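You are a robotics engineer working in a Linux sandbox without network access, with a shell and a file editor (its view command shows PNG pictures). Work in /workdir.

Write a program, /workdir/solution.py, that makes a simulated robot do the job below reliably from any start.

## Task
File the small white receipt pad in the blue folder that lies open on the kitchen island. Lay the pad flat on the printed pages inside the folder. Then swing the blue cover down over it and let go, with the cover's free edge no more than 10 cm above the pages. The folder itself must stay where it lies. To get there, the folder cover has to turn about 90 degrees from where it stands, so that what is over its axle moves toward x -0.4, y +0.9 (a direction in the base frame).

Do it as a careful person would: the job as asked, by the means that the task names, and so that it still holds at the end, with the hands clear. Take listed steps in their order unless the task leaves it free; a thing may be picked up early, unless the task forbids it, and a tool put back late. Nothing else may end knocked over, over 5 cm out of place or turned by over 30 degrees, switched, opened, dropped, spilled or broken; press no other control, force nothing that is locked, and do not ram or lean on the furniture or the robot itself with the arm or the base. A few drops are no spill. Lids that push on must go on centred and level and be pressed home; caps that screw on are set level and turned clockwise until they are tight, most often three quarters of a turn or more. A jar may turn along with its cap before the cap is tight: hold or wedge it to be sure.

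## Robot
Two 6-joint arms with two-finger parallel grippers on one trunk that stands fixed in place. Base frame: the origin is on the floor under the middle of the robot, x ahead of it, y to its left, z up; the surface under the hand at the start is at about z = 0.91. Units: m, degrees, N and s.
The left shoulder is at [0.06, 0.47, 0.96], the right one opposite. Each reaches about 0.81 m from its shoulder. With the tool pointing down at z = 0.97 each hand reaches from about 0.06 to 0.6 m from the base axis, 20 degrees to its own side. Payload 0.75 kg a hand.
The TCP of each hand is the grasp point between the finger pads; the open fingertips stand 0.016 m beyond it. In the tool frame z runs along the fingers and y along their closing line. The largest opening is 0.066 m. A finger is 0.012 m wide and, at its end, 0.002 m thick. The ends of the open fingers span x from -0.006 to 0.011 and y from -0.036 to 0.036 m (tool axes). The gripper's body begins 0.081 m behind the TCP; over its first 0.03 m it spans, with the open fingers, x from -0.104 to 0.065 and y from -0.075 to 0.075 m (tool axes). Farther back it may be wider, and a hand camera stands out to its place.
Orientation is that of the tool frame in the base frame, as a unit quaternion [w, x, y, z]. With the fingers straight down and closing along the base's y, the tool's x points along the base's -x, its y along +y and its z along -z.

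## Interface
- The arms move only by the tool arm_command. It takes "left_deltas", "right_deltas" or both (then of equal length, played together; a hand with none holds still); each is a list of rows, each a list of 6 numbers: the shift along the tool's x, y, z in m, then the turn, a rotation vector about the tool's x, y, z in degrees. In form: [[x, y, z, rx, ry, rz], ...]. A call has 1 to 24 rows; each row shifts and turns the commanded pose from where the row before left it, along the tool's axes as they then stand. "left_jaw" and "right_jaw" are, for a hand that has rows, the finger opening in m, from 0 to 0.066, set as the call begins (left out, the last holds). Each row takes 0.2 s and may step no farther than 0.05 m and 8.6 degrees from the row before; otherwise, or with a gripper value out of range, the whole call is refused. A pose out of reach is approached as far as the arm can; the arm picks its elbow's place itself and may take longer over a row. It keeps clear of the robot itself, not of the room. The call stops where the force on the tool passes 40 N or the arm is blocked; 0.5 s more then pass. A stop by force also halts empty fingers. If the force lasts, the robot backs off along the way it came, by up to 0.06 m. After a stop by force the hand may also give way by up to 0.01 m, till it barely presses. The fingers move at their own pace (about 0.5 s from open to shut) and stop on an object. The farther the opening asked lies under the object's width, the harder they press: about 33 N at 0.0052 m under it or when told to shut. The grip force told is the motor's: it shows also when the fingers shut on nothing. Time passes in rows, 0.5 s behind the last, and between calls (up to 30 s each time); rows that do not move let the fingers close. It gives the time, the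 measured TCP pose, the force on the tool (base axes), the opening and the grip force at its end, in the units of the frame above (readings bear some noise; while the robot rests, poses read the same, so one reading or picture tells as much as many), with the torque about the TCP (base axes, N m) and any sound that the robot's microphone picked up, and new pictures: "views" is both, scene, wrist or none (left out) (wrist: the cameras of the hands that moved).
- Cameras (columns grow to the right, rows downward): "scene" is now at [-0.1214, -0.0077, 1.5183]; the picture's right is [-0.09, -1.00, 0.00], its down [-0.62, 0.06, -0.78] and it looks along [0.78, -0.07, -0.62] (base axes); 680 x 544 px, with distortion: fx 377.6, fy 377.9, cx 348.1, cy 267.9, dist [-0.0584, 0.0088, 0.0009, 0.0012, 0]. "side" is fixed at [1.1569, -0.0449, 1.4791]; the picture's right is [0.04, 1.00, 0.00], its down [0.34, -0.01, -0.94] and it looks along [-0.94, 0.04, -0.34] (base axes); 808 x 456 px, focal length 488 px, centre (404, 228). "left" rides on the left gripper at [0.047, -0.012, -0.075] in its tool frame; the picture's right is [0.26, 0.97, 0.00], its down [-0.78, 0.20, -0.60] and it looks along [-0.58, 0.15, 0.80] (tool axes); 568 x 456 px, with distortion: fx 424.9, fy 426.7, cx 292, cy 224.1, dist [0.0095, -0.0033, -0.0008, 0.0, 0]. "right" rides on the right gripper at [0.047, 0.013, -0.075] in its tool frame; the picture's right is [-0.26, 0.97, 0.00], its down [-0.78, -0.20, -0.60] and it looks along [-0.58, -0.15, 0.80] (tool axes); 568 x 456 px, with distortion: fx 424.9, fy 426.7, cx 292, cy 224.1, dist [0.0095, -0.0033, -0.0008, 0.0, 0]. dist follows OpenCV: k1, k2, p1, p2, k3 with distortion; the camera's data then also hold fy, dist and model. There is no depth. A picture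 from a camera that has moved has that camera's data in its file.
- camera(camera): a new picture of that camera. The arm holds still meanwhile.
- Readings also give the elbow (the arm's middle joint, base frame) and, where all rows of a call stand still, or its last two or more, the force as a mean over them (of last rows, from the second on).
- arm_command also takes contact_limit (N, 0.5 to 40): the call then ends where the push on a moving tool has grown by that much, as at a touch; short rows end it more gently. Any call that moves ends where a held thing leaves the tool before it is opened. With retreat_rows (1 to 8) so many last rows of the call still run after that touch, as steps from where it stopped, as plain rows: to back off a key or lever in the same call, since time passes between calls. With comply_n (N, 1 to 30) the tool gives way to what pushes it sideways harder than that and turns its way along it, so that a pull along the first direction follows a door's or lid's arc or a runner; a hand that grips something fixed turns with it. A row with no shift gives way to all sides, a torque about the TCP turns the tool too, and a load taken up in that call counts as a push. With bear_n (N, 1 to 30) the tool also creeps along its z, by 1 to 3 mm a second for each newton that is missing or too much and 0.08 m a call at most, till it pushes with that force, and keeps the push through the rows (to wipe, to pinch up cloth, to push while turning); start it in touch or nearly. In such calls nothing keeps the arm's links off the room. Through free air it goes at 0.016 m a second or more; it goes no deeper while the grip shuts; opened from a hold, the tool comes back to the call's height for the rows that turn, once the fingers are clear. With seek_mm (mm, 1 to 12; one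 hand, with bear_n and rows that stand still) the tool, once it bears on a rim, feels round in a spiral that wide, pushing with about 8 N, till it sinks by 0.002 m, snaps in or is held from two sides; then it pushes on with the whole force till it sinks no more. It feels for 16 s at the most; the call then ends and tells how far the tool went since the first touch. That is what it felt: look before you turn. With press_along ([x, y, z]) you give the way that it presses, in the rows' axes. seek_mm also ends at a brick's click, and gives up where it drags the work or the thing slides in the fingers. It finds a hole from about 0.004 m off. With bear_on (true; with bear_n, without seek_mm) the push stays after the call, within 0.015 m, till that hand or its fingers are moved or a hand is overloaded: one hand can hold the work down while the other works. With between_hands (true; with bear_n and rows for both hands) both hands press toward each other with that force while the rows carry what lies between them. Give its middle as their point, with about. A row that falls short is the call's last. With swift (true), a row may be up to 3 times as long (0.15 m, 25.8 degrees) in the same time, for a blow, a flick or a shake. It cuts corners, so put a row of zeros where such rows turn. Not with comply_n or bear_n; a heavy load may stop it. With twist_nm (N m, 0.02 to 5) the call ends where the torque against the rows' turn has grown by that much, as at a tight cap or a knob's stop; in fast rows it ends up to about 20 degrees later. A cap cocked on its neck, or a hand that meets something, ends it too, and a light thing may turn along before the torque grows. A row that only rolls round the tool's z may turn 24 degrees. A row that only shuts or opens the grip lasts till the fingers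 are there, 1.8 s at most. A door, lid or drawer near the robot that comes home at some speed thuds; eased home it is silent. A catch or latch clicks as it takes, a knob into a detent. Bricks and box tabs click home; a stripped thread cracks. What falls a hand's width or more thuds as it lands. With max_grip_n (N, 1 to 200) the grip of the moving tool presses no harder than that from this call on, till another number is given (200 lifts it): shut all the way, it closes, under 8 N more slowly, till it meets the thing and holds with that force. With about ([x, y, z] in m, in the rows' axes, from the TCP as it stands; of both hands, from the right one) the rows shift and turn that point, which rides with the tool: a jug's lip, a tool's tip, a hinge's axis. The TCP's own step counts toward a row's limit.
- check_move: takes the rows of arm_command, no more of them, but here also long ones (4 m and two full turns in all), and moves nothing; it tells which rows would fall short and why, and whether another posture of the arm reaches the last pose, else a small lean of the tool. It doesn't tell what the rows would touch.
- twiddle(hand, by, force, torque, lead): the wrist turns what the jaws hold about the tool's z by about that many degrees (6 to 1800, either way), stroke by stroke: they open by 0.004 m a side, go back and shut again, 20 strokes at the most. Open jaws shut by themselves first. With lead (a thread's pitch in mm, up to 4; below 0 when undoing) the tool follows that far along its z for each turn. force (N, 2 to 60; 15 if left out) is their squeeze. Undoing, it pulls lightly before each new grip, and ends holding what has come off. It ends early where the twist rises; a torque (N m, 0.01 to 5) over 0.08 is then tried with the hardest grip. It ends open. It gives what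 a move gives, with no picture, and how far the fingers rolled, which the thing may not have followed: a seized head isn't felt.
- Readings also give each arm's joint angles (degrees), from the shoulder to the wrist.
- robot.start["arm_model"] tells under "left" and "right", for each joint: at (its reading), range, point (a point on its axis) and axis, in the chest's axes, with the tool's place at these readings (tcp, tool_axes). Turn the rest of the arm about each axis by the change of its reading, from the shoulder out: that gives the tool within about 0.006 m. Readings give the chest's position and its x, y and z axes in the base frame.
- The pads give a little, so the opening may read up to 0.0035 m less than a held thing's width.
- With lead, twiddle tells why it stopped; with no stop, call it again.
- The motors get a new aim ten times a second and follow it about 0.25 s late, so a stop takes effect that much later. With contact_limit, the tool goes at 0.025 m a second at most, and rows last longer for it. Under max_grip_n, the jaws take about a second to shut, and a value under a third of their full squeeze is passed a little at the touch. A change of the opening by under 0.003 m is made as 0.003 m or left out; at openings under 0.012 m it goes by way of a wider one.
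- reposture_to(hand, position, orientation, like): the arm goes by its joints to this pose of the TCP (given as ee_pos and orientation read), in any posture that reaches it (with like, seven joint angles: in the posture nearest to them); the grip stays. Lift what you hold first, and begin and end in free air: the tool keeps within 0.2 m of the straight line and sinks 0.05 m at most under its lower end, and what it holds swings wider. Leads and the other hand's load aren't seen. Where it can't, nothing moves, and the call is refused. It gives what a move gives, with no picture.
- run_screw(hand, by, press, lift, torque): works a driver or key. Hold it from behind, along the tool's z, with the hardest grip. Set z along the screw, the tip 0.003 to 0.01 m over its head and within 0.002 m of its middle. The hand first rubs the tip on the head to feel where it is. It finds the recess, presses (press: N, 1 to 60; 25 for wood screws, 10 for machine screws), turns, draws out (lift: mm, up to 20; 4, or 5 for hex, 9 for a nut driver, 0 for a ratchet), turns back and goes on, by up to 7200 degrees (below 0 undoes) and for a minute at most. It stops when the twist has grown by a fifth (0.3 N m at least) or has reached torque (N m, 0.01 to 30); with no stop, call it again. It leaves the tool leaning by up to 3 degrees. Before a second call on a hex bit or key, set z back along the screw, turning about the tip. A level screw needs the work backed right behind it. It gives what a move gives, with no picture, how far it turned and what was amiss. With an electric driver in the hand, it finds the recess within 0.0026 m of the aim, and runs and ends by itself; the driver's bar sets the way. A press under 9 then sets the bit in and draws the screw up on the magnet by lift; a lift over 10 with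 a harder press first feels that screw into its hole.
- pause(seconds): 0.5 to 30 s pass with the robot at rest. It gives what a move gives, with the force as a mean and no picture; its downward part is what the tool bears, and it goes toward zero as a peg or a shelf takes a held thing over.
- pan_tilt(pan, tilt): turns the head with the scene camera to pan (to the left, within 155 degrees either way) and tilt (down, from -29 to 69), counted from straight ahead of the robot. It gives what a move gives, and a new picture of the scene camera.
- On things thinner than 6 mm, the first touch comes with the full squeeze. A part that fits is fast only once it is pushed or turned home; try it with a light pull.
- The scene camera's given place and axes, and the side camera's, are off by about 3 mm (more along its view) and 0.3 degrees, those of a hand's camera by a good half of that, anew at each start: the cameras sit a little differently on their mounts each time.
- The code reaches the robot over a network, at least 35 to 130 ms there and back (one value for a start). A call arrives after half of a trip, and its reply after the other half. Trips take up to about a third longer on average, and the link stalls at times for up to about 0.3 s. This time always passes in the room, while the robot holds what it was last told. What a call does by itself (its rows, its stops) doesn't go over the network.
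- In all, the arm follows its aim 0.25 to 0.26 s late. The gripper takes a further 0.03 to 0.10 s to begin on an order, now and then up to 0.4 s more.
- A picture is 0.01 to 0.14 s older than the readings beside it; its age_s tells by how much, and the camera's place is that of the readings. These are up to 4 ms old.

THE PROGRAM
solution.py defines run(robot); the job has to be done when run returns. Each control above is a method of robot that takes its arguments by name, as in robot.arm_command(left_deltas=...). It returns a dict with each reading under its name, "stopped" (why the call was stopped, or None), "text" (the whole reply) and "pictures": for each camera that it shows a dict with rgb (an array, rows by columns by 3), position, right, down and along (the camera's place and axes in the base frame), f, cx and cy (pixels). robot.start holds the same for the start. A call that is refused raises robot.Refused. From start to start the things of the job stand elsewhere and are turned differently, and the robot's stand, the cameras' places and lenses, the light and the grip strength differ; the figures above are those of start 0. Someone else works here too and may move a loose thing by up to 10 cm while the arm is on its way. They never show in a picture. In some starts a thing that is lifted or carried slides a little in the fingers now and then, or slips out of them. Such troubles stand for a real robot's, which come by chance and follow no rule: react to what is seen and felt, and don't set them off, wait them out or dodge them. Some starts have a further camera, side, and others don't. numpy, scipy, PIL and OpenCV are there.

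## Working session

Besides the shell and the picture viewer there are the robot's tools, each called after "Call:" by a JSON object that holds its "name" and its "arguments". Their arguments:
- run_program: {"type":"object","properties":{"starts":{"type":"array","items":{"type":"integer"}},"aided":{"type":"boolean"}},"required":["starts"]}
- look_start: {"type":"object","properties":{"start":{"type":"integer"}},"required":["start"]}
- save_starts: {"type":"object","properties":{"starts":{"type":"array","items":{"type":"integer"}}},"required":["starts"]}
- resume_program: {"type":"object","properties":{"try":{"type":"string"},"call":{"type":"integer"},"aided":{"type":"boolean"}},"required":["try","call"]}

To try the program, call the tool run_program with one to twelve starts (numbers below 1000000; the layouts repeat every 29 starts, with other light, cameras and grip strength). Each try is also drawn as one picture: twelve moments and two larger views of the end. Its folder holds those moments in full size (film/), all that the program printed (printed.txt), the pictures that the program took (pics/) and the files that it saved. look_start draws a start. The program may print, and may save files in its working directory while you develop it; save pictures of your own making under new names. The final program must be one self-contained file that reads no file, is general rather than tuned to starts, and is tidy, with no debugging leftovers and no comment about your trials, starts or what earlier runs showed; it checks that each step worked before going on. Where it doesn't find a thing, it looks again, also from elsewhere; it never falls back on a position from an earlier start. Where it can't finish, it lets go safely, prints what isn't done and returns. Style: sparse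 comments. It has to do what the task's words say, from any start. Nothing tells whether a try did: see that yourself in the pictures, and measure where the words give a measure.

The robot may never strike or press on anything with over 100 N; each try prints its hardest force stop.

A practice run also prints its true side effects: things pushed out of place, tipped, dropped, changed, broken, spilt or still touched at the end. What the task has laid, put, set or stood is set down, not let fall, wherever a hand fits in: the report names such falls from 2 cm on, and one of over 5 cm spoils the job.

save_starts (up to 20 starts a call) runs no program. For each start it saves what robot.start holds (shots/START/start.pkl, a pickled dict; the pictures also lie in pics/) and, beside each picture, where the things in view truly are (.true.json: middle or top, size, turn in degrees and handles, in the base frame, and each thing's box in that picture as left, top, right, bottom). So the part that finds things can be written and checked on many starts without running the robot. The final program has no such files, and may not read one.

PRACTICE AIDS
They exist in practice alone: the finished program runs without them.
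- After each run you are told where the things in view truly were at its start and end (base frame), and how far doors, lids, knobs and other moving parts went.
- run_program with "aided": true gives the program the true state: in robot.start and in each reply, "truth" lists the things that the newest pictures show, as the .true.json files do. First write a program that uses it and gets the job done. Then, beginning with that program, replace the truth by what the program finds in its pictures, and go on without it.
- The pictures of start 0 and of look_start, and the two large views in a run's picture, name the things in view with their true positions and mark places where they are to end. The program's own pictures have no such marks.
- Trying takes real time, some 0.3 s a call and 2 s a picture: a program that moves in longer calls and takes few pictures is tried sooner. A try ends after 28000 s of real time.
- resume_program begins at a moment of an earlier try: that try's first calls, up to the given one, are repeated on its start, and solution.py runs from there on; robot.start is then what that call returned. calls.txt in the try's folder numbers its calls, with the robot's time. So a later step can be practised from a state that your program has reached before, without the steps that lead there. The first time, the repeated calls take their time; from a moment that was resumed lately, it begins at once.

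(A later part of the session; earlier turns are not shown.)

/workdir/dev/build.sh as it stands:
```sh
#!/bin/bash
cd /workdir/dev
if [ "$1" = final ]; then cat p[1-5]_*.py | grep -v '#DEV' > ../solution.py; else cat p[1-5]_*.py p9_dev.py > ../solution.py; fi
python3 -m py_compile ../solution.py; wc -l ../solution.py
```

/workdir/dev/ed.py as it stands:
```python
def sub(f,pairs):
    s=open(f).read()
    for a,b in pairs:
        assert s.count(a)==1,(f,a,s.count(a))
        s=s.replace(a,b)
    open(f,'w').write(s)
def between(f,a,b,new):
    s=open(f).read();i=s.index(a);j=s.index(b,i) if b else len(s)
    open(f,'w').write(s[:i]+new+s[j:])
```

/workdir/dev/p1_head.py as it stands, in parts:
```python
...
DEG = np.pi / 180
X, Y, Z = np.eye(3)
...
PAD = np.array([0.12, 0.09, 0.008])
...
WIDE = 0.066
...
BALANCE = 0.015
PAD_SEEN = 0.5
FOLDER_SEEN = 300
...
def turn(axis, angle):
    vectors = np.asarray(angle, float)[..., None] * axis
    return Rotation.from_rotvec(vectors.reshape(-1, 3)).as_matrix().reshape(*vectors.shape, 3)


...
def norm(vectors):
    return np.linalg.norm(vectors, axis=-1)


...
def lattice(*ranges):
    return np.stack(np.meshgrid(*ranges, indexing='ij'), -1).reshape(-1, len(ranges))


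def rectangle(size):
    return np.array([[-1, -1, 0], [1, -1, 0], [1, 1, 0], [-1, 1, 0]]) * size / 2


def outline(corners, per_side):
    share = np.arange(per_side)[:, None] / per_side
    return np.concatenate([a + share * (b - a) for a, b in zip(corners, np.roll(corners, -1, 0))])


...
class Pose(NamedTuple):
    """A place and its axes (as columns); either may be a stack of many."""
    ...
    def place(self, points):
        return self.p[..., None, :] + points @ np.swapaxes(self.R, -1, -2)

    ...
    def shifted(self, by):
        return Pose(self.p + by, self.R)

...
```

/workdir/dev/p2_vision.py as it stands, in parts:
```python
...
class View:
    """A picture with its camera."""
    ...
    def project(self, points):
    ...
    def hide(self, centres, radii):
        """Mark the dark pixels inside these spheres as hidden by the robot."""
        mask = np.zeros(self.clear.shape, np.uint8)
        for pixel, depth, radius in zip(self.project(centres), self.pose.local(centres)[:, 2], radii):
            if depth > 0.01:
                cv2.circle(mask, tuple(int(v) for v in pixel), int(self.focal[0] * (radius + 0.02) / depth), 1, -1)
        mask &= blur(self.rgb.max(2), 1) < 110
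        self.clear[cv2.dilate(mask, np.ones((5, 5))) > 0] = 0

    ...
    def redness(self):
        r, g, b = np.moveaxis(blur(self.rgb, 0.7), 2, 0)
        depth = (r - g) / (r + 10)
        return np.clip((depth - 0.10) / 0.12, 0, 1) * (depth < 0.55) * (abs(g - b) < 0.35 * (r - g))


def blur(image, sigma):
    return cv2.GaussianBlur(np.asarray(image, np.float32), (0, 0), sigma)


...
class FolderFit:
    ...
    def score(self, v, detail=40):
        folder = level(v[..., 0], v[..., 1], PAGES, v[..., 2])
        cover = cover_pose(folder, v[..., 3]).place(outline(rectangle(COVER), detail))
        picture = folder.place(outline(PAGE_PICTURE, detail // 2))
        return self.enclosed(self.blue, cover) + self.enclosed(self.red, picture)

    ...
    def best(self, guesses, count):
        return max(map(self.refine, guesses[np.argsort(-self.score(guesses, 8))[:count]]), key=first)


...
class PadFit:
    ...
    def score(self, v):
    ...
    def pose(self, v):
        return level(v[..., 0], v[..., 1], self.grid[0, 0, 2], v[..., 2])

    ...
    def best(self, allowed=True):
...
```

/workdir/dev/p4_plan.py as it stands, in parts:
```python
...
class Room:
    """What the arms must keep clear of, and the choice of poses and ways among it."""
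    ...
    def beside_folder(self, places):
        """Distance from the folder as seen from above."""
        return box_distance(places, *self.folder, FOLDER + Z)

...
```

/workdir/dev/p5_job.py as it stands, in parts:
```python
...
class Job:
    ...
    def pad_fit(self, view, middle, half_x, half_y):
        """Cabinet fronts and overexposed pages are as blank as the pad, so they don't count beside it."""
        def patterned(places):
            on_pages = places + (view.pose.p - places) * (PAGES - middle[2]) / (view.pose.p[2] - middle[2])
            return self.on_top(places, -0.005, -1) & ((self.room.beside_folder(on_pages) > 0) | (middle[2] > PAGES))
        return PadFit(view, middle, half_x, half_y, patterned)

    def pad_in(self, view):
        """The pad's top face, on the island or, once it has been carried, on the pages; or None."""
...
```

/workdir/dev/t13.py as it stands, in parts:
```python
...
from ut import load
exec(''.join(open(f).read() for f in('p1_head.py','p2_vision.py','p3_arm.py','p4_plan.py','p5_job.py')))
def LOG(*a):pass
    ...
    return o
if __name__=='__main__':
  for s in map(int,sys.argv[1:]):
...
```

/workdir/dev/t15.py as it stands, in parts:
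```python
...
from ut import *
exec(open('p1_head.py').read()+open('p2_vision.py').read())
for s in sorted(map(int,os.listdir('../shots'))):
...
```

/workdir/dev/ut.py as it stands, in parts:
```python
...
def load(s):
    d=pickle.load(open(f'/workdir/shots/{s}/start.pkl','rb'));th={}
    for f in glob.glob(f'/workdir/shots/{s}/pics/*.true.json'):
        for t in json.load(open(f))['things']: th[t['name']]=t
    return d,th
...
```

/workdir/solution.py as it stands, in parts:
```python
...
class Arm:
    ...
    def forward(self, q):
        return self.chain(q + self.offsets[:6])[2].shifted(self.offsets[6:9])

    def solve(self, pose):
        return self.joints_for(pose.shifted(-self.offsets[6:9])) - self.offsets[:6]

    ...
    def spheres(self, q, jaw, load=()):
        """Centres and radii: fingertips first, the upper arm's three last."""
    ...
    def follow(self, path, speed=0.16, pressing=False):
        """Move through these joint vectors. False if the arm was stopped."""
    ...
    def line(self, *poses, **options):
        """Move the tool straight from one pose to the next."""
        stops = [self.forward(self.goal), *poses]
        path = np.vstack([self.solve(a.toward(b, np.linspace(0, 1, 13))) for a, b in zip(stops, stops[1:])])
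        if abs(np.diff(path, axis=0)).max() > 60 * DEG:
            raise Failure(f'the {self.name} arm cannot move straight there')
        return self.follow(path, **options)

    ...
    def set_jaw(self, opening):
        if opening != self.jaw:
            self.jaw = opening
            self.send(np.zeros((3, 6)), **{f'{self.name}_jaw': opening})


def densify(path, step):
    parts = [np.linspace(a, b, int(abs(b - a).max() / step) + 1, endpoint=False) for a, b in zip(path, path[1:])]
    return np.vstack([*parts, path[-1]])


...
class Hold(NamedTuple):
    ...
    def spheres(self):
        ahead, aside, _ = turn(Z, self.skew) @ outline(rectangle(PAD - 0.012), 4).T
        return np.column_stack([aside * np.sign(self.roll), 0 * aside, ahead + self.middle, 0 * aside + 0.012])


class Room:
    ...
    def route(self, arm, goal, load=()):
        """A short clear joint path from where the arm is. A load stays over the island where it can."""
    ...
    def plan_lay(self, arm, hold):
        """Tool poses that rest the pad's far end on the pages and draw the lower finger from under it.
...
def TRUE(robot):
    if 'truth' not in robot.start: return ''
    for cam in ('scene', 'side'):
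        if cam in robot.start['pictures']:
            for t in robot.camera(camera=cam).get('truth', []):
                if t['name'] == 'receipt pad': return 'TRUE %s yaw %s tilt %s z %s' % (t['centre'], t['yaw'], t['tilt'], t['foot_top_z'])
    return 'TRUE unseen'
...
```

```bash
cd /workdir/runs && for r in 027_*; do echo == $r; grep -E '^(rest|low|out|CHANGED)|STOP|ASTRAY' $r/log.txt | sed 's/.*TRUE//' | cut -c1-90 | tr '\n' ';'; echo; done
```

```text
== 027_start11
 [0.53, 0.008, 0.975] yaw -87.0 tilt 28 z [0.94, 1.01]; [0.534, 0.006, 0.94] yaw -87.0 tilt 0 z [0.936, 0.944]; [0.534, 0.006, 0.94] yaw -87.0 tilt 0 z [0.936, 0.944];CHANGED folder [523.4   9.5 936. ] -90.68 4.79;
== 027_start14
 [0.403, 0.193, 0.967] yaw 46.0 tilt 34 z [0.936, 0.997]; [0.403, 0.193, 0.94] yaw 48.0 tilt 0 z [0.936, 0.944]; [0.403, 0.193, 0.94] yaw 48.0 tilt 0 z [0.936, 0.944];CHANGED folder [383.3 181.4 936. ] 103.89 6.20;
== 027_start22
 [0.538, 0.081, 0.976] yaw -95.0 tilt 28 z [0.937, 1.015]; [0.54, 0.075, 0.94] yaw -95.0 tilt 0 z [0.936, 0.944]; [0.54, 0.075, 0.94] yaw -95.0 tilt 0 z [0.936, 0.944];CHANGED folder [521.9  73.9 936. ] -98.64 5.90;
== 027_start24
 [0.525, 0.088, 0.977] yaw 30.0 tilt 34 z [0.936, 1.017]; [0.529, 0.083, 0.94] yaw 37.0 tilt 0 z [0.936, 0.944]; [0.529, 0.083, 0.94] yaw 37.0 tilt 0 z [0.936, 0.944];CHANGED folder [520.5  74.2 936. ] 1.40 5.50;
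== 027_start26
 [0.394, 0.108, 0.972] yaw 19.0 tilt 29 z [0.936, 1.009]; [0.392, 0.106, 0.94] yaw 19.0 tilt 0 z [0.936, 0.944]; [0.392, 0.106, 0.94] yaw 19.0 tilt 0 z [0.936, 0.944];CHANGED folder [398.3  90.  936. ] -0.72 6.98;
== 027_start36
 [0.583, 0.137, 0.978] yaw -73.0 tilt 28 z [0.939, 1.017]; [0.581, 0.127, 0.953] yaw -72.0 tilt 12 z [0.936, 0.969]; [0.579, 0.121, 0.94] yaw -70.0 tilt 0 z [0.936, 0.944];CHANGED folder [581.1 174.  936. ] 1.23 10.07;
```

Call:
{"name": "run_program", "arguments": {"starts": [87,89,93,95,97,100,102,106]}}

```text
start 87: the program ran to its end; ended at 170 s after 89 calls; force stops 0; side effects: none; picture: runs/028_start87/film.png
truly, at the start (base frame, m): receipt pad middle [0.296, -0.246, 0.914], turned -110.0 degrees; blue folder middle [0.348, 0.016, 0.923], turned 112.0 degrees; folder cover middle [0.417, -0.154, 1.092], turned to 100.0 degrees (shut 0.0, open 170.0); blood orange half middle [0.57, 0.477, 0.939], turned -90.0 degrees; hickory nut middle [0.567, -0.478, 0.924], turned -90.0 degrees; orange half middle [0.57, 0.563, 0.941], turned -90.0 degrees; chestnut middle [0.568, -0.523, 0.924], turned -90.0 degrees; nut dish middle [0.59, -0.5, 0.922], turned -90.0 degrees; black walnut middle [0.612, -0.477, 0.931], turned -90.0 degrees; walnut middle [0.613, -0.522, 0.929], turned -90.0 degrees; maple board middle [0.615, 0.52, 0.917], turned -90.0 degrees; tangelo half middle [0.658, 0.477, 0.944], turned -90.0 degrees; dish cloth middle [0.603, 0.298, 0.913], its own corners [[0.514, 0.391, 0.913], [0.509, 0.214, 0.913], [0.686, 0.207, 0.913], [0.692, 0.384, 0.913]], 100% lying open; tablet middle [0.545, -0.223, 0.917], turned -90.0 degrees; lemon half middle [0.658, 0.563, 0.944],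 turned -90.0 degrees; island pill drawer middle [0.418, -0.293, 0.771], slid to 0.0 (shut 0.0, open 0.368)
truly, at the end (base frame, m): receipt pad middle [0.36, 0.018, 0.94], turned -89.0 degrees; blue folder middle [0.348, 0.016, 0.923], turned 112.0 degrees; folder cover middle [0.349, 0.015, 0.96], turned to 7.8 degrees (shut 0.0, open 170.0); blood orange half middle [0.57, 0.477, 0.939], turned -90.0 degrees; hickory nut middle [0.567, -0.478, 0.924], turned -90.0 degrees; chestnut middle [0.568, -0.523, 0.924], turned -90.0 degrees; orange half middle [0.57, 0.563, 0.941], turned -90.0 degrees; nut dish middle [0.59, -0.5, 0.922], turned -90.0 degrees; black walnut middle [0.612, -0.477, 0.931], turned -90.0 degrees; walnut middle [0.613, -0.522, 0.929], turned -90.0 degrees; maple board middle [0.615, 0.52, 0.917], turned -90.0 degrees; tangelo half middle [0.658, 0.477, 0.944], turned -90.0 degrees; tablet middle [0.545, -0.223, 0.917], turned -90.0 degrees; dish cloth middle [0.603, 0.298, 0.913], its own corners [[0.514, 0.391, 0.913], [0.509, 0.214, 0.913], [0.686, 0.207, 0.913], [0.692, 0.384, 0.913]], 100% lying open; lemon half middle [0.658, 0.563, 0.944], turned -90.0 degrees; island pill drawer middle [0.418, -0.293, 0.771], slid to 0.0 (shut 0.0, open 0.368)
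truly, parts that move: folder cover turns from 0 (shut) to 170 (open) degrees: 100 at the start, 7.8 to 100 on the way, 7.8 at the end; island pill drawer slides from 0 (shut) to 368 (open) mm: 0 at the start, 0 to 0 on the way, 0 at the end; Sunday lid turns from 0 (shut) to 125 (open) degrees: -0 at the start, -0 to -0 on the way, -0 at the end; Saturday lid turns from 0 (shut) to 125 (open) degrees: -0 at the start, -0 to -0 on the way, -0 at the end; Friday lid turns from 0 (shut) to 125 (open) degrees: -0 at the start, -0 to -0 on the way, -0 at the end; Thursday lid turns from 0 (shut) to 125 (open) degrees: -0 at the start, -0 to -0 on the way, -0 at the end; Wednesday lid turns from 0 (shut) to 125 (open) degrees: -0 at the start, -0 to -0 on the way, -0 at the end; Tuesday lid turns from 0 (shut) to 125 (open) degrees: -0 at the start, -0 to -0 on the way, -0 at the end
Done: the pad is filed, and the free edge of the cover is 5 cm above the pages.

start 89: the program ran to its end; ended at 176 s after 98 calls; force stops 0; side effects: none; picture: runs/028_start89/film.png
truly, at the start (base frame, m): receipt pad middle [0.471, -0.215, 0.914], turned 69.0 degrees; blue folder middle [0.44, 0.082, 0.923], turned -78.0 degrees; folder cover middle [0.402, 0.262, 1.092], turned to 100.0 degrees (shut 0.0, open 170.0); chestnut middle [0.668, -0.423, 0.924], turned -90.0 degrees; blood orange half middle [0.67, 0.577, 0.939], turned -90.0 degrees; hickory nut middle [0.667, -0.378, 0.924], turned -90.0 degrees
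truly, at the end (base frame, m): receipt pad middle [0.462, 0.085, 0.94], turned 100.0 degrees; blue folder middle [0.44, 0.082, 0.923], turned -78.0 degrees; folder cover middle [0.44, 0.083, 0.957], turned to 6.7 degrees (shut 0.0, open 170.0); chestnut middle [0.668, -0.423, 0.924], turned -90.0 degrees; blood orange half middle [0.67, 0.577, 0.939], turned -90.0 degrees; hickory nut middle [0.667, -0.378, 0.924], turned -90.0 degrees
truly, parts that move: folder cover turns from 0 (shut) to 170 (open) degrees: 100 at the start, 6.7 to 100 on the way, 6.7 at the end; island tool top drawer slides from 0 (shut) to 368 (open) mm: 0 at the start, 0 to 0 on the way, 0 at the end; island pill drawer slides from 0 (shut) to 368 (open) mm: 0 at the start, 0 to 0 on the way, 0 at the end; Sunday lid turns from 0 (shut) to 125 (open) degrees: -0 at the start, -0 to -0 on the way, -0 at the end; Saturday lid turns from 0 (shut) to 125 (open) degrees: -0 at the start, -0 to -0 on the way, -0 at the end; Friday lid turns from 0 (shut) to 125 (open) degrees: -0 at the start, -0 to -0 on the way, -0 at the end; Thursday lid turns from 0 (shut) to 125 (open) degrees: -0 at the start, -0 to -0 on the way, -0 at the end; Wednesday lid turns from 0 (shut) to 125 (open) degrees: -0 at the start, -0 to -0 on the way, -0 at the end
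Done: the pad is filed, and the free edge of the cover is 3 cm above the pages.

start 93: the program ran to its end; ended at 202 s after 115 calls; force stops 0; side effects: none; picture: runs/028_start93/film.png
truly, at the start (base frame, m): receipt pad middle [0.515, -0.242, 0.914], turned -76.0 degrees; blue folder middle [0.49, 0.05, 0.923], turned -103.0 degrees; folder cover middle [0.532, 0.229, 1.092], turned to 100.0 degrees (shut 0.0, open 170.0)
truly, at the end (base frame, m): receipt pad middle [0.51, 0.064, 0.94], turned -61.0 degrees; blue folder middle [0.49, 0.05, 0.923], turned -103.0 degrees; folder cover middle [0.49, 0.051, 0.959], turned to 7.6 degrees (shut 0.0, open 170.0)
truly, parts that move: folder cover turns from 0 (shut) to 170 (open) degrees: 100 at the start, 7.6 to 100 on the way, 7.6 at the end; island tool top drawer slides from 0 (shut) to 368 (open) mm: 0 at the start, 0 to 0 on the way, 0 at the end; island pill drawer slides from 0 (shut) to 368 (open) mm: 0 at the start, 0 to 0 on the way, 0 at the end; Sunday lid turns from 0 (shut) to 125 (open) degrees: -0 at the start, -0 to -0 on the way, -0 at the end; Saturday lid turns from 0 (shut) to 125 (open) degrees: -0 at the start, -0 to -0 on the way, -0 at the end; Friday lid turns from 0 (shut) to 125 (open) degrees: -0 at the start, -0 to -0 on the way, -0 at the end; Thursday lid turns from 0 (shut) to 125 (open) degrees: -0 at the start, -0 to -0 on the way, -0 at the end; Wednesday lid turns from 0 (shut) to 125 (open) degrees: -0 at the start, -0 to -0 on the way, -0 at the end
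Done: the pad is filed, and the free edge of the cover is 4 cm above the pages.

start 95: the program ran to its end; ended at 189 s after 103 calls; force stops 0; side effects: none; picture: runs/028_start95/film.png
truly, at the start (base frame, m): receipt pad middle [0.51, -0.344, 0.914], turned 142.0 degrees; blue folder middle [0.468, 0.088, 0.923], turned -85.0 degrees; folder cover middle [0.453, 0.271, 1.092], turned to 100.0 degrees (shut 0.0, open 170.0)
truly, at the end (base frame, m): receipt pad middle [0.482, 0.093, 0.94], turned -174.0 degrees; blue folder middle [0.468, 0.088, 0.923], turned -85.0 degrees; folder cover middle [0.468, 0.09, 0.96], turned to 7.9 degrees (shut 0.0, open 170.0)
truly, parts that move: folder cover turns from 0 (shut) to 170 (open) degrees: 100 at the start, 7.9 to 100 on the way, 7.9 at the end; island tool top drawer slides from 0 (shut) to 368 (open) mm: 0 at the start, 0 to 0 on the way, 0 at the end; island pill drawer slides from 0 (shut) to 368 (open) mm: 0 at the start, 0 to 0 on the way, 0 at the end; Sunday lid turns from 0 (shut) to 125 (open) degrees: -0 at the start, -0 to -0 on the way, -0 at the end; island tool second drawer slides from 0 (shut) to 368 (open) mm: 0 at the start, 0 to 0 on the way, 0 at the end; Saturday lid turns from 0 (shut) to 125 (open) degrees: -0 at the start, -0 to -0 on the way, -0 at the end; Friday lid turns from 0 (shut) to 125 (open) degrees: -0 at the start, -0 to -0 on the way, -0 at the end; Thursday lid turns from 0 (shut) to 125 (open) degrees: -0 at the start, -0 to -0 on the way, -0 at the end
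Done: the pad is filed, and the free edge of the cover is 4 cm above the pages.

start 97: the program ran to its end; ended at 180 s after 99 calls; force stops 0; side effects: none; picture: runs/028_start97/film.png
truly, at the start (base frame, m): receipt pad middle [0.39, -0.267, 0.914], turned 76.0 degrees; blue folder middle [0.412, 0.076, 0.923], turned 80.0 degrees; folder cover middle [0.38, -0.105, 1.092], turned to 100.0 degrees (shut 0.0, open 170.0); chestnut middle [0.618, -0.374, 0.924], turned -90.0 degrees; hickory nut middle [0.617, -0.329, 0.924], turned -90.0 degrees; Monday lid middle [0.611, 0.307, 0.934], turned to -0.0 degrees (shut 0.0, open 125.0); island preserves drawer middle [0.468, 0.442, 0.771], slid to 0.0 (shut 0.0, open 0.368); island tool top drawer middle [0.468, -0.528, 0.771], slid to 0.0 (shut 0.0, open 0.368); Tuesday lid middle [0.611, 0.281, 0.934], turned to -0.0 degrees (shut 0.0, open 125.0); nut dish middle [0.64, -0.351, 0.922], turned -90.0 degrees; dish cloth middle [0.653, 0.548, 0.913], its own corners [[0.564, 0.641, 0.913], [0.559, 0.464, 0.913], [0.736, 0.457, 0.913], [0.742, 0.634, 0.913]], 100% lying open; walnut middle [0.663, -0.373, 0.929], turned -90.0 degrees; Wednesday lid middle [0.611, 0.255, 0.934], turned to -0.0 degrees (shut 0.0, open 125.0); black walnut middle [0.662, -0.328, 0.931], turned -90.0 degrees
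truly, at the end (base frame, m): receipt pad middle [0.428, 0.073, 0.94], turned 78.0 degrees; blue folder middle [0.412, 0.076, 0.923], turned 80.0 degrees; folder cover middle [0.412, 0.076, 0.95], turned to 4.3 degrees (shut 0.0, open 170.0); chestnut middle [0.618, -0.374, 0.924], turned -90.0 degrees; Monday lid middle [0.611, 0.307, 0.934], turned to -0.0 degrees (shut 0.0, open 125.0); hickory nut middle [0.617, -0.329, 0.924], turned -90.0 degrees; island preserves drawer middle [0.468, 0.442, 0.771], slid to 0.0 (shut 0.0, open 0.368); island tool top drawer middle [0.468, -0.528, 0.771], slid to 0.0 (shut 0.0, open 0.368); Tuesday lid middle [0.611, 0.281, 0.934], turned to -0.0 degrees (shut 0.0, open 125.0); nut dish middle [0.64, -0.351, 0.922], turned -90.0 degrees; dish cloth middle [0.653, 0.548, 0.913], its own corners [[0.564, 0.641, 0.913], [0.559, 0.464, 0.913], [0.736, 0.457, 0.913], [0.742, 0.634, 0.913]], 100% lying open; walnut middle [0.663, -0.373, 0.929], turned -90.0 degrees; Wednesday lid middle [0.611, 0.255, 0.934], turned to -0.0 degrees (shut 0.0, open 125.0); black walnut middle [0.662, -0.328, 0.931], turned -90.0 degrees
truly, parts that move: folder cover turns from 0 (shut) to 170 (open) degrees: 100 at the start, 4.3 to 100 on the way, 4.3 at the end; Monday lid turns from 0 (shut) to 125 (open) degrees: -0 at the start, -0 to -0 on the way, -0 at the end; island preserves drawer slides from 0 (shut) to 368 (open) mm: 0 at the start, 0 to 0 on the way, 0 at the end; island tool top drawer slides from 0 (shut) to 368 (open) mm: 0 at the start, 0 to 0 on the way, 0 at the end; Tuesday lid turns from 0 (shut) to 125 (open) degrees: -0 at the start, -0 to -0 on the way, -0 at the end; Wednesday lid turns from 0 (shut) to 125 (open) degrees: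 -0 at the start, -0 to -0 on the way, -0 at the end; island pill drawer slides from 0 (shut) to 368 (open) mm: 0 at the start, 0 to 0 on the way, 0 at the end; island tool second drawer slides from 0 (shut) to 368 (open) mm: 0 at the start, 0 to 0 on the way, 0 at the end
Done: the pad is filed, and the free edge of the cover is 2 cm above the pages.

start 100: the program ran to its end; ended at 213 s after 117 calls; force stops 0; side effects: none; picture: runs/028_start100/film.png
truly, at the start (base frame, m): receipt pad middle [0.387, -0.34, 0.914], turned -79.0 degrees; blue folder middle [0.388, 0.096, 0.923], turned -97.0 degrees; folder cover middle [0.411, 0.278, 1.092], turned to 100.0 degrees (shut 0.0, open 170.0); chestnut middle [0.618, -0.423, 0.924], turned -90.0 degrees; blood orange half middle [0.62, 0.577, 0.939], turned -90.0 degrees; hickory nut middle [0.617, -0.378, 0.924], turned -90.0 degrees; nut dish middle [0.64, -0.4, 0.922], turned -90.0 degrees; walnut middle [0.663, -0.422, 0.929], turned -90.0 degrees; orange half middle [0.62, 0.663, 0.941], turned -90.0 degrees; dish cloth middle [0.653, 0.398, 0.913], its own corners [[0.564, 0.491, 0.913], [0.559, 0.314, 0.913], [0.736, 0.307, 0.913], [0.742, 0.484, 0.913]], 100% lying open; Monday lid middle [0.611, 0.258, 0.934], turned to -0.0 degrees (shut 0.0, open 125.0); black walnut middle [0.662, -0.377, 0.931], turned -90.0 degrees
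truly, at the end (base frame, m): receipt pad middle [0.401, 0.101, 0.94], turned -55.0 degrees; blue folder middle [0.388, 0.096, 0.923], turned -97.0 degrees; folder cover middle [0.388, 0.097, 0.959], turned to 7.6 degrees (shut 0.0, open 170.0); chestnut middle [0.618, -0.423, 0.924], turned -90.0 degrees; blood orange half middle [0.62, 0.577, 0.939], turned -90.0 degrees; hickory nut middle [0.617, -0.378, 0.924], turned -90.0 degrees; nut dish middle [0.64, -0.4, 0.922], turned -90.0 degrees; walnut middle [0.663, -0.422, 0.929], turned -90.0 degrees; orange half middle [0.62, 0.663, 0.941], turned -90.0 degrees; dish cloth middle [0.653, 0.398, 0.913], its own corners [[0.564, 0.491, 0.913], [0.559, 0.314, 0.913], [0.736, 0.307, 0.913], [0.742, 0.484, 0.913]], 100% lying open; Monday lid middle [0.611, 0.258, 0.934], turned to -0.0 degrees (shut 0.0, open 125.0); black walnut middle [0.662, -0.377, 0.931], turned -90.0 degrees; Tuesday lid middle [0.611, 0.232, 0.934], turned to -0.0 degrees (shut 0.0, open 125.0)
truly, parts that move: folder cover turns from 0 (shut) to 170 (open) degrees: 100 at the start, 7.6 to 100 on the way, 7.6 at the end; Monday lid turns from 0 (shut) to 125 (open) degrees: -0 at the start, -0 to -0 on the way, -0 at the end; island tool top drawer slides from 0 (shut) to 368 (open) mm: 0 at the start, 0 to 0 on the way, 0 at the end; island pill drawer slides from 0 (shut) to 368 (open) mm: 0 at the start, 0 to 0 on the way, 0 at the end; Sunday lid turns from 0 (shut) to 125 (open) degrees: -0 at the start, -0 to -0 on the way, -0 at the end; Saturday lid turns from 0 (shut) to 125 (open) degrees: -0 at the start, -0 to -0 on the way, -0 at the end; Friday lid turns from 0 (shut) to 125 (open) degrees: -0 at the start, -0 to -0 on the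 way, -0 at the end; Thursday lid turns from 0 (shut) to 125 (open) degrees: -0 at the start, -0 to -0 on the way, -0 at the end
Done: the pad is filed, and the free edge of the cover is 5 cm above the pages.

start 102: the program ran to its end; ended at 154 s after 87 calls; force stops 0; side effects: none; picture: runs/028_start102/film.png
truly, at the start (base frame, m): receipt pad middle [0.353, -0.29, 0.914], turned 65.0 degrees; blue folder middle [0.366, 0.022, 0.923], turned -84.0 degrees; folder cover middle [0.346, 0.205, 1.092], turned to 100.0 degrees (shut 0.0, open 170.0); blood orange half middle [0.62, 0.527, 0.939], turned -90.0 degrees; chestnut middle [0.618, -0.473, 0.924], turned -90.0 degrees; hickory nut middle [0.617, -0.428, 0.924], turned -90.0 degrees; orange half middle [0.62, 0.613, 0.941], turned -90.0 degrees; nut dish middle [0.64, -0.45, 0.922], turned -90.0 degrees; walnut middle [0.663, -0.472, 0.929], turned -90.0 degrees; black walnut middle [0.662, -0.427, 0.931], turned -90.0 degrees; dish cloth middle [0.653, 0.348, 0.913], its own corners [[0.564, 0.441, 0.913], [0.559, 0.264, 0.913], [0.736, 0.257, 0.913], [0.742, 0.434, 0.913]], 100% lying open; maple board middle [0.665, 0.57, 0.917], turned -90.0 degrees
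truly, at the end (base frame, m): receipt pad middle [0.379, 0.025, 0.94], turned 88.0 degrees; blue folder middle [0.366, 0.022, 0.923], turned -84.0 degrees; folder cover middle [0.366, 0.023, 0.956], turned to 6.6 degrees (shut 0.0, open 170.0); hickory nut middle [0.617, -0.428, 0.924], turned -90.0 degrees; chestnut middle [0.618, -0.473, 0.924], turned -90.0 degrees; blood orange half middle [0.62, 0.527, 0.939], turned -90.0 degrees; nut dish middle [0.64, -0.45, 0.922], turned -90.0 degrees; orange half middle [0.62, 0.613, 0.941], turned -90.0 degrees; walnut middle [0.663, -0.472, 0.929], turned -90.0 degrees; black walnut middle [0.662, -0.427, 0.931], turned -90.0 degrees; dish cloth middle [0.653, 0.348, 0.913], its own corners [[0.564, 0.441, 0.913], [0.559, 0.264, 0.913], [0.736, 0.257, 0.913], [0.742, 0.434, 0.913]], 100% lying open; maple board middle [0.665, 0.57, 0.917], turned -90.0 degrees
truly, parts that move: folder cover turns from 0 (shut) to 170 (open) degrees: 100 at the start, 6.6 to 100 on the way, 6.6 at the end; island tool top drawer slides from 0 (shut) to 368 (open) mm: 0 at the start, 0 to 0 on the way, 0 at the end; island pill drawer slides from 0 (shut) to 368 (open) mm: 0 at the start, 0 to 0 on the way, 0 at the end; Sunday lid turns from 0 (shut) to 125 (open) degrees: -0 at the start, -0 to -0 on the way, -0 at the end; Saturday lid turns from 0 (shut) to 125 (open) degrees: -0 at the start, -0 to -0 on the way, -0 at the end; Friday lid turns from 0 (shut) to 125 (open) degrees: -0 at the start, -0 to -0 on the way, -0 at the end; Thursday lid turns from 0 (shut) to 125 (open) degrees: -0 at the start, -0 to -0 on the way, -0 at the end; Wednesday lid turns from 0 (shut) to 125 (open) degrees: -0 at the start, -0 to -0 on the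 way, -0 at the end
Done: the pad is filed, and the free edge of the cover is 4 cm above the pages.

start 106: the program ran to its end; ended at 207 s after 120 calls; force stops 0; side effects: none; picture: runs/028_start106/film.png
truly, at the start (base frame, m): receipt pad middle [0.513, -0.261, 0.914], turned -86.0 degrees; blue folder middle [0.462, 0.165, 0.923], turned -89.0 degrees; folder cover middle [0.458, 0.349, 1.092], turned to 100.0 degrees (shut 0.0, open 170.0); chestnut middle [0.668, -0.423, 0.924], turned -90.0 degrees; hickory nut middle [0.667, -0.378, 0.924], turned -90.0 degrees; blood orange half middle [0.67, 0.577, 0.939], turned -90.0 degrees
truly, at the end (base frame, m): receipt pad middle [0.466, 0.162, 0.94], turned -45.0 degrees; blue folder middle [0.462, 0.165, 0.923], turned -89.0 degrees; folder cover middle [0.462, 0.168, 0.967], turned to 10.6 degrees (shut 0.0, open 170.0); chestnut middle [0.668, -0.423, 0.924], turned -90.0 degrees; hickory nut middle [0.667, -0.378, 0.924], turned -90.0 degrees; blood orange half middle [0.67, 0.577, 0.939], turned -90.0 degrees
truly, parts that move: folder cover turns from 0 (shut) to 170 (open) degrees: 100 at the start, 10.6 to 100 on the way, 10.6 at the end; island tool top drawer slides from 0 (shut) to 368 (open) mm: 0 at the start, 0 to 0 on the way, 0 at the end; island pill drawer slides from 0 (shut) to 368 (open) mm: 0 at the start, 0 to 0 on the way, 0 at the end; Saturday lid turns from 0 (shut) to 125 (open) degrees: -0 at the start, -0 to -0 on the way, -0 at the end; Sunday lid turns from 0 (shut) to 125 (open) degrees: -0 at the start, -0 to -0 on the way, -0 at the end; Friday lid turns from 0 (shut) to 125 (open) degrees: -0 at the start, -0 to -0 on the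 way, -0 at the end; Thursday lid turns from 0 (shut) to 125 (open) degrees: -0 at the start, -0 to -0 on the way, -0 at the end; Wednesday lid turns from 0 (shut) to 125 (open) degrees: -0 at the start, -0 to -0 on the way, -0 at the end
Done: the pad is filed, and the free edge of the cover is 6 cm above the pages.
```

View /workdir/runs/028_start87/film.png

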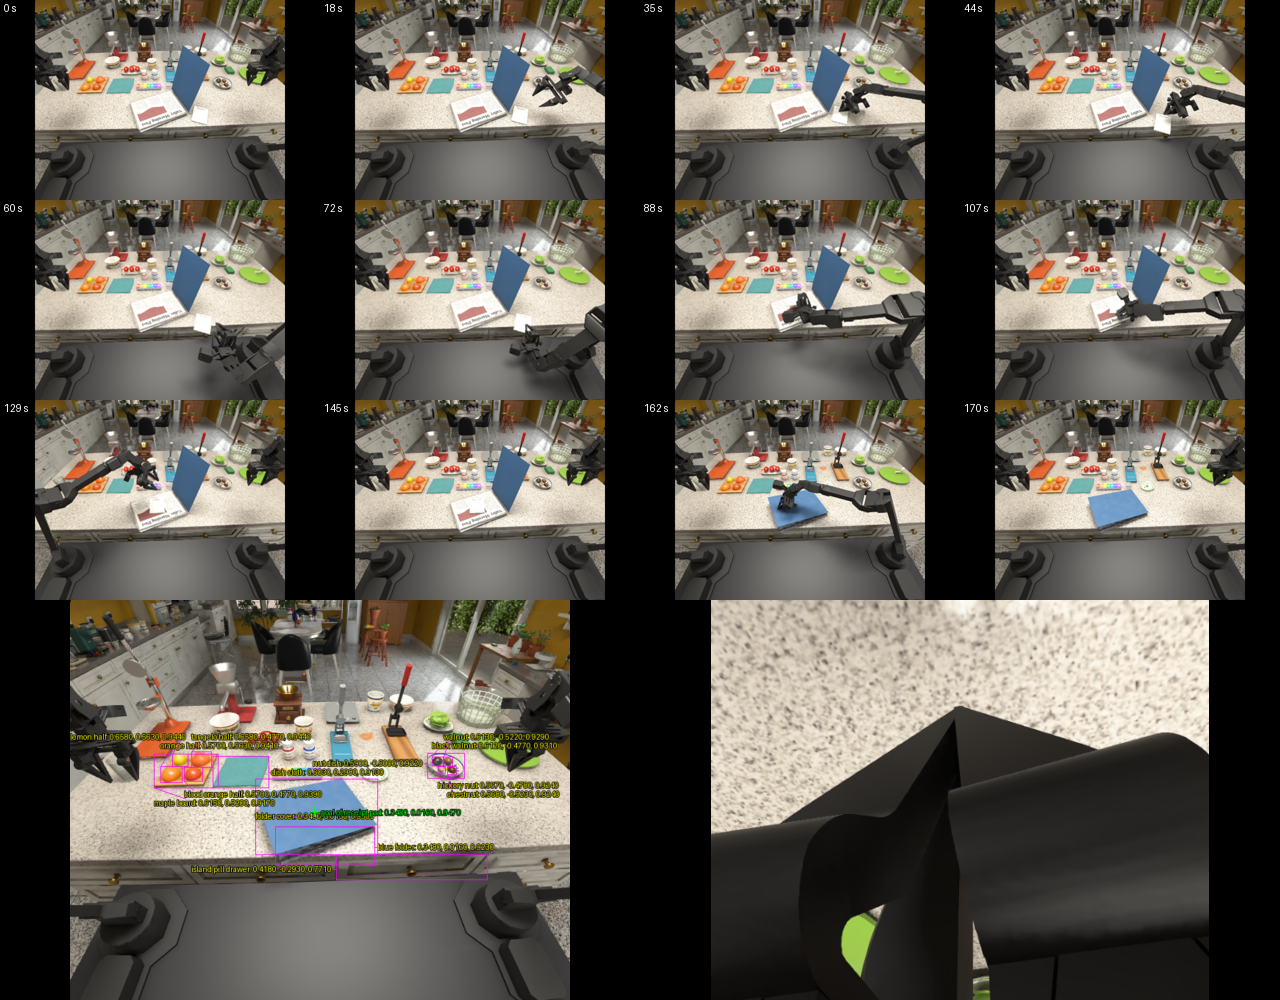

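```bash
cd /workdir/runs && cp ../solution.py ../dev/keep_028.py; cat > ../dev/sm.py <<'EOF'
import sys,re
for r in sys.argv[1:]:
    o=[]
    for l in open(r+'/log.txt'):
        w=l.split()
        if l.startswith('pad '): o.append(w[1][0]+re.split(r' \[',l)[0].split(None,2)[2].replace('0.','').replace(' ','/'))
        elif l.startswith('moved?'): o.append('m'+w[1][2:]+('' if abs(float(w[1])-float(w[2]))<.1 else '!'+w[2]))
        elif l.startswith('no sight'): o.append('NS')
        elif l.startswith('edge error'): o.append('E'+re.sub(r'[\s.]+',' ',l[11:].strip()))
        elif l.startswith('slid'): o.append('SLID')
        elif l.startswith('lifted'): o.append('LIFT')
        elif l.startswith('out'): o.append('LAID')
        elif l.startswith('shut costs'): o.append('PUSH')
        elif l.startswith('CHANGED'): o.append('A'+w[-1])
        elif 'STOP' in l or 'ASTRAY' in l: o.append('**STOP**' if 'STOP' in l else '**ASTRAY**')
    print(r,*o)
EOF
python3 ../dev/sm.py 027_* 028_*
```

```text
027_start11 E[-5 ] E[-5 ] s73 h75 m57 SLID s67 h74 m60 SLID s61 h61 NS m64 LIFT LAID s28/77 h16/80 PUSH PUSH A4.79
027_start14 E[3 ] E[3 ] s76 h67 m55 SLID s71 h67 m53 SLID s71 h59 m74 LIFT LAID s15/72 NS h14/64 PUSH A6.20
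027_start22 E[-5 ] E[-4 ] s75 h75 m75!-0.00 s76 h75 m61 SLID s73 h74 m66 SLID s62 h58 NS m68 LIFT LAID s26/76 h12/77 PUSH A5.90
027_start24 E[-6 ] E[-5 ] s76 h68 m66 SLID s74 h70 m65 SLID s56 h68 m67 LIFT LAID s26/13 NS h18/81 s23/12 NS h15/80 PUSH PUSH A5.50
027_start26 E[3 ] E[-3 3 ] s76 h76 m60!0.15 s75 h77 m57 SLID s64 h65 m53 SLID s54 h68 h65 m65 LIFT LAID s25/17 NS h12/73 s24/17 NS h11/75 PUSH PUSH A6.98
027_start36 E[6 ] E[0 5 ] s63 h70 m51 SLID s62 h57 m59 LIFT LAID s23/12 NS h16/70 s23/12 h15/76 NS h28/73 m20!0.04 SLID s18/19 NS h13/78 s17/18 NS h12/71 PUSH A10.07
028_start100 E[4 ] E[2 ] s72 h69 m24!-0.02 s56 h73 m58 SLID s69 h62 m55 SLID s65 h55 m64 LIFT LAID s26/70 h12/81 PUSH A9.05
028_start102 E[4 ] E[3 ] s80 h70 m56 SLID s70 h67 m75 LIFT LAID s17/67 h12/74 PUSH PUSH A6.67
028_start106 E[4 ] E[4 ] s76 h71 m66!0.18 s73 h70 m58 SLID s72 h64 m58 SLID s63 h57 m67 LIFT LAID s25/70 NS h18/78 NS h18/69 PUSH PUSH A11.71
028_start87 E[3 ] E[-4 3 ] s75 h66 m51 SLID s67 h53 NS m63 LIFT LAID s29/57 h13/51 NS h11/57 NS h15/71 PUSH A8.48
028_start89 E[4 ] E[4 ] s77 h69 m48 SLID s70 h68 m47 SLID s71 h60 m70 LIFT LAID s19/72 h14/73 PUSH A6.04
028_start93 E[5 ] E[5 ] s74 h71 m36!0.01 s65 h73 m59 SLID s71 h67 m59 SLID s59 h59 NS m65 LIFT LAID s27/70 h16/81 PUSH A7.69
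028_start95 E[4 ] E[0 5 ] s76 h70 m57 SLID s75 h70 m58 SLID s74 NS h66 m65 LIFT LAID s24/72 h17/78 PUSH A6.62
028_start97 E[0 ] E[1 ] s77 h76 m52 SLID s70 h73 m51 SLID s65 h62 m65 LIFT LAID s21/78 NS h24/71 PUSH A3.99
```

```bash
cd /workdir/runs && grep -E '^(pad|  view|folder|no sight|sight)' 028_start87/log.txt | cut -c1-120; ls 028_start87/pics | grep png | tr '\n' ' '; cat > ../dev/t18.py <<'EOF'
"""draw pad fits of dumped views: out.png run:view ..."""
import pickle,sys,types
exec(''.join(open('/workdir/dev/'+f).read() for f in('p1_head.py','p2_vision.py','p3_arm.py','p4_plan.py','p5_job.py')))
def DUMP(*a):pass
L=[]
def LOG(*a):L.append(a)
def loadv(f):
    d=pickle.load(open(f,'rb'));v=View.__new__(View)
    v.rgb=d['rgb'].astype(np.float32);v.clear=d['clear'].astype(np.float32);v.pose=Pose(*d['pose']);v.focal=d['focal'];v.centre=d['centre'];v.dist=d['dist']
    j=Job.__new__(Job);j.room=Room([],Pose(*d['edge']),Pose(*d['folder']),d['angle']);j.grasp=d['carried']
    return j,v
if __name__=='__main__':
    ims=[]
    for a in sys.argv[2:]:
        r,n=a.split(':');j,v=loadv('/workdir/runs/%s/view%02d.pkl'%(r,int(n)));PAD_SEEN=-9
        p=j.pad_in(v);im=v.rgb.astype(np.uint8).copy()
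        for q in v.project(p.place(outline(rectangle(PAD),3))):cv2.circle(im,tuple(q.round().astype(int)),2,(255,0,0),-1)
        cv2.putText(im,a+' '+' '.join('%.2f'%x for x in L[-1][2:-2]),(5,20),0,.6,(0,255,0),2)
        if im.shape[1]>600:
            c=v.project(p.p).astype(int);im=cv2.resize(np.pad(im,((100,100),(100,100),(0,0)))[c[1]+20:c[1]+180,c[0]:c[0]+200],(568,456),interpolation=cv2.INTER_CUBIC)
        ims.append(cv2.resize(im,(455,365),interpolation=cv2.INTER_AREA))
    while len(ims)%3:ims.append(0*ims[0])
    cv2.imwrite(sys.argv[1],np.vstack([np.hstack(ims[i:i+3]) for i in range(0,len(ims),3)])[...,::-1])
EOF
cd ../dev; python3 t18.py /tmp/a.png 028_start87:5 028_start87:7 028_start87:8 028_start87:9 028_start87:10 028_start100:11
```

```text
folder [348.1  15.5 936. ] 111.43 99.37 edge [217.1 -84.5 910. ] 0.00
sight right [ 2.1  1.7 -2.6] [-1.5 -0.5 -1. ]
sight right [-4.   1.7 -2.6] [ 0.1 -0.8  0.1]
sight right [ 1.9 -0.2  0.6] [0.4 0.  0.2]
  view 1
pad scene 0.75 [ 295.5 -244.8  918. ] 159.89
sight right [-8.7  0.8 -3.2] [-0.1 -1.8  0.6]
  view 2
pad hand 0.66 [ 294.2 -246.1  918. ] 160.58
  view 3
  view 4
pad scene 0.67 [ 234.7 -246.3  918. ] 159.36
sight right [5.3 1.9 0.9] [ 0.2  0.7 -0.6]
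  view 5
pad hand 0.53 [ 237.  -247.6  918. ] 161.31
no sight
  view 6
  view 7
pad scene 0.29 0.57 [361.3 112.4 944. ] 112.50
sight left [-4.2 -4.3  0.8] [-0.5  0.3  2. ]
  view 8
pad hand 0.13 0.51 [356.6  22.5 944. ] 0.14
no sight
  view 9
pad hand 0.11 0.57 [367.1  15.4 944. ] 0.11
no sight
  view 10
pad hand 0.15 0.71 [363.1  12.5 944. ] -0.00
000_left.png 000_right.png 000_scene.png 000_side.png 002_right.png 006_right.png 011_right.png 012_scene.png 015_right.png 021_scene.png 033_scene.png 038_right.png 045_right.png 050_scene.png 055_right.png 058_scene.png 083_scene.png 086_left.png 090_left.png 095_left.png 097_scene.png 100_scene.png 104_scene.png 106_scene.png 108_scene.png 
```

View /tmp/a.png

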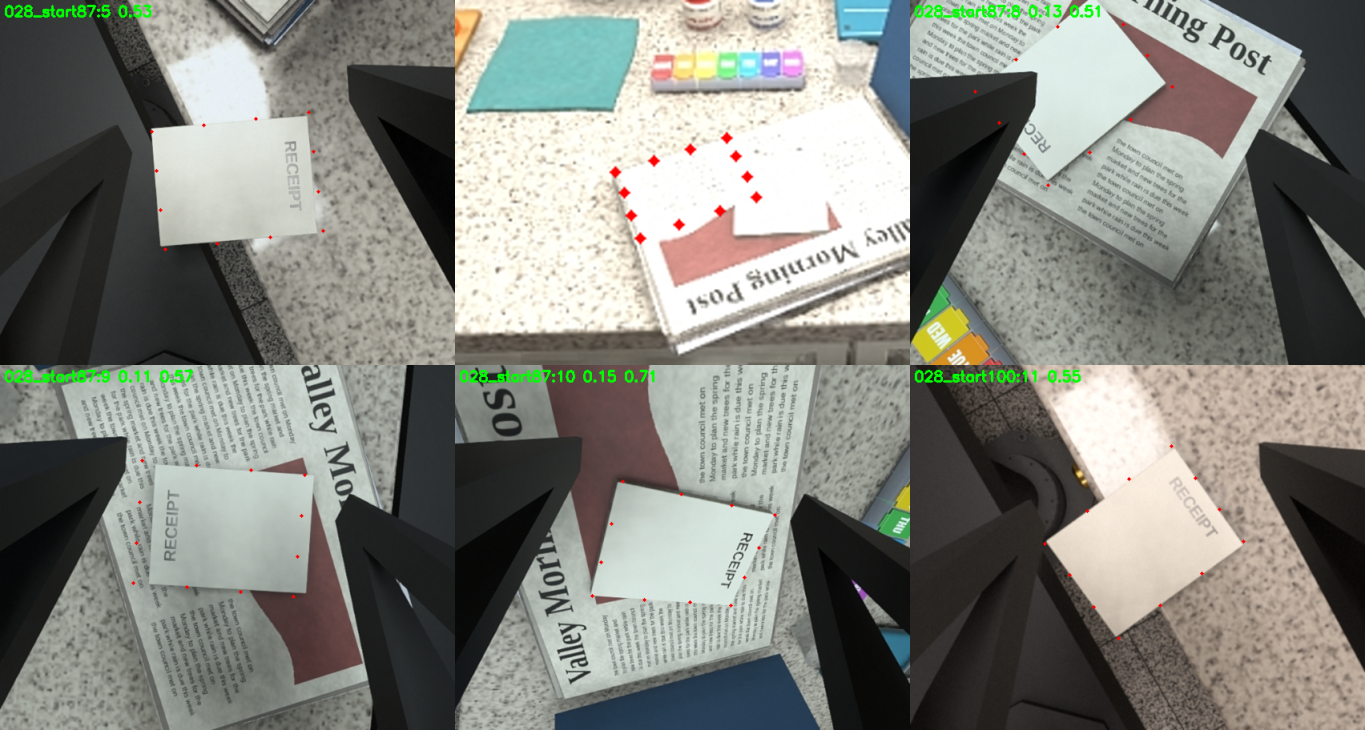

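```bash
cd /workdir/dev && cat > /tmp/q.py <<'EOF'
import sys;sys.path.insert(0,'/workdir/dev')
from t18 import *
np.set_printoptions(precision=2,suppress=True,linewidth=200)
j,v=loadv('/workdir/runs/028_start87/view09.pkl')
f=j.pad_fit(v,j.room.folder.p+PAD[2]*Z,.19,.19)
s,p=f.best(j.room.beside_folder(f.grid)<0);print(s,p.p*1000,p.yaw/DEG)
d=np.arange(-.016,.0161,.002)
print(f.score(np.array([*p.p[:2],p.yaw])+lattice(d,[0],[0])))
g=f.layers
cv2.imwrite('/tmp/a.png',cv2.resize(np.hstack([np.exp(g[...,0])-20,g[...,1]*255,g[...,2]*127+128]).clip(0,255).astype(np.uint8),None,fx=1.5,fy=1.5))
EOF
python3 /tmp/q.py
```

```text
0.57444167137146 [367.07  15.44 944.  ] 0.10893569111582063
[0.46 0.49 0.57 0.57 0.5  0.56 0.56 0.56 0.57 0.55 0.53 0.5  0.49 0.48 0.45 0.43 0.4 ]
```

View /tmp/a.png

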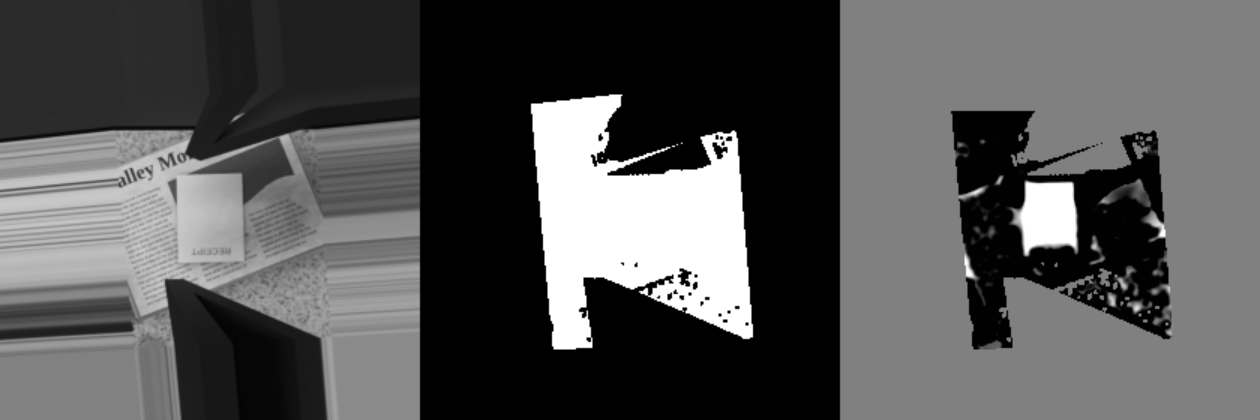

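```bash
cd /workdir/dev && python3 - <<'EOF'
from ed import *
sub('p1_head.py',[("PAD_SEEN = 0.5","PAD_SEEN = 0.42")])
sub('p2_vision.py',[("mask &= blur(self.rgb.max(2), 1) < 110","mask &= (blur(self.rgb.max(2), 1) < 110) & (blur(self.redness(), 1) < 0.5)")])
EOF
python3 - <<'EOF'
import sys,json;sys.path.insert(0,'/workdir/dev')
from t18 import *
import glob
ims=[]
for f in ['028_start87/pics/090_left','028_start87/pics/095_left']+[sorted(glob.glob('/workdir/runs/028_start%d/pics/*_left.png'%s)+glob.glob('/workdir/runs/028_start%d/pics/*_right.png'%s))[-1][14:-4] for s in (100,106,93,97)]:
    d=json.load(open('/workdir/runs/'+f+'.json'));d['rgb']=cv2.imread('/workdir/runs/'+f+'.png')[...,::-1];v=View(d)
    m=(blur(v.rgb.max(2),1)<110)&(blur(v.redness(),1)<.5);im=v.rgb.copy();im[m]=im[m]*.5+[0,0,100]
    ims.append(cv2.resize(im.astype(np.uint8),(340,273)))
cv2.imwrite('/tmp/a.png',np.vstack([np.hstack(ims[:3]),np.hstack(ims[3:])])[...,::-1])
EOF
cat > x_drop.py <<'EOF'

_lay = Job.lay
def _drop_lay(self, hold, done=[]):
    if done: return _lay(self, hold)
    done.append(1); arm = self.right
    above = self.room.plan_lay(arm, hold)[1][0]
    path = densify(self.room.route(arm, arm.solve(above), [hold.spheres()]), 0.3 * DEG)
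    d = self.room.beside_folder(arm.forward(path).place(hold.middle * Z[None])[:, 0])
    want = DROP[int(abs(self.robot.start['pictures']['scene']['position'][0]) * 1e4) % len(DROP)]
    k = int(np.argmax(d < want)); LOG('DROP at', want)
    arm.follow(path[:k + 1], 0.1); arm.set_jaw(WIDE); arm.line(arm.pose.shifted(-0.03 * arm.pose.R[:, 2]), speed=0.2)
    P = arm.pose; side = np.cross(Z, P.R[:, 2]); side /= norm(side)
    arm.line(Pose(P.p + 0.01 * Z, P.R @ turn(Z, 0.9))); arm.line(Pose(P.p + 0.01 * Z - 0.02 * P.R[:, 2], P.R @ turn(Z, 1.4)))
    arm.set_jaw(0.0); LOG('dropped', arm.gap, TRUE(self.robot))
Job.lay = _drop_lay
DROP = [0.01, 0.025, 0.04]
EOF
./build.sh; cat x_drop.py >> ../solution.py
```

```text
1231 ../solution.py
```

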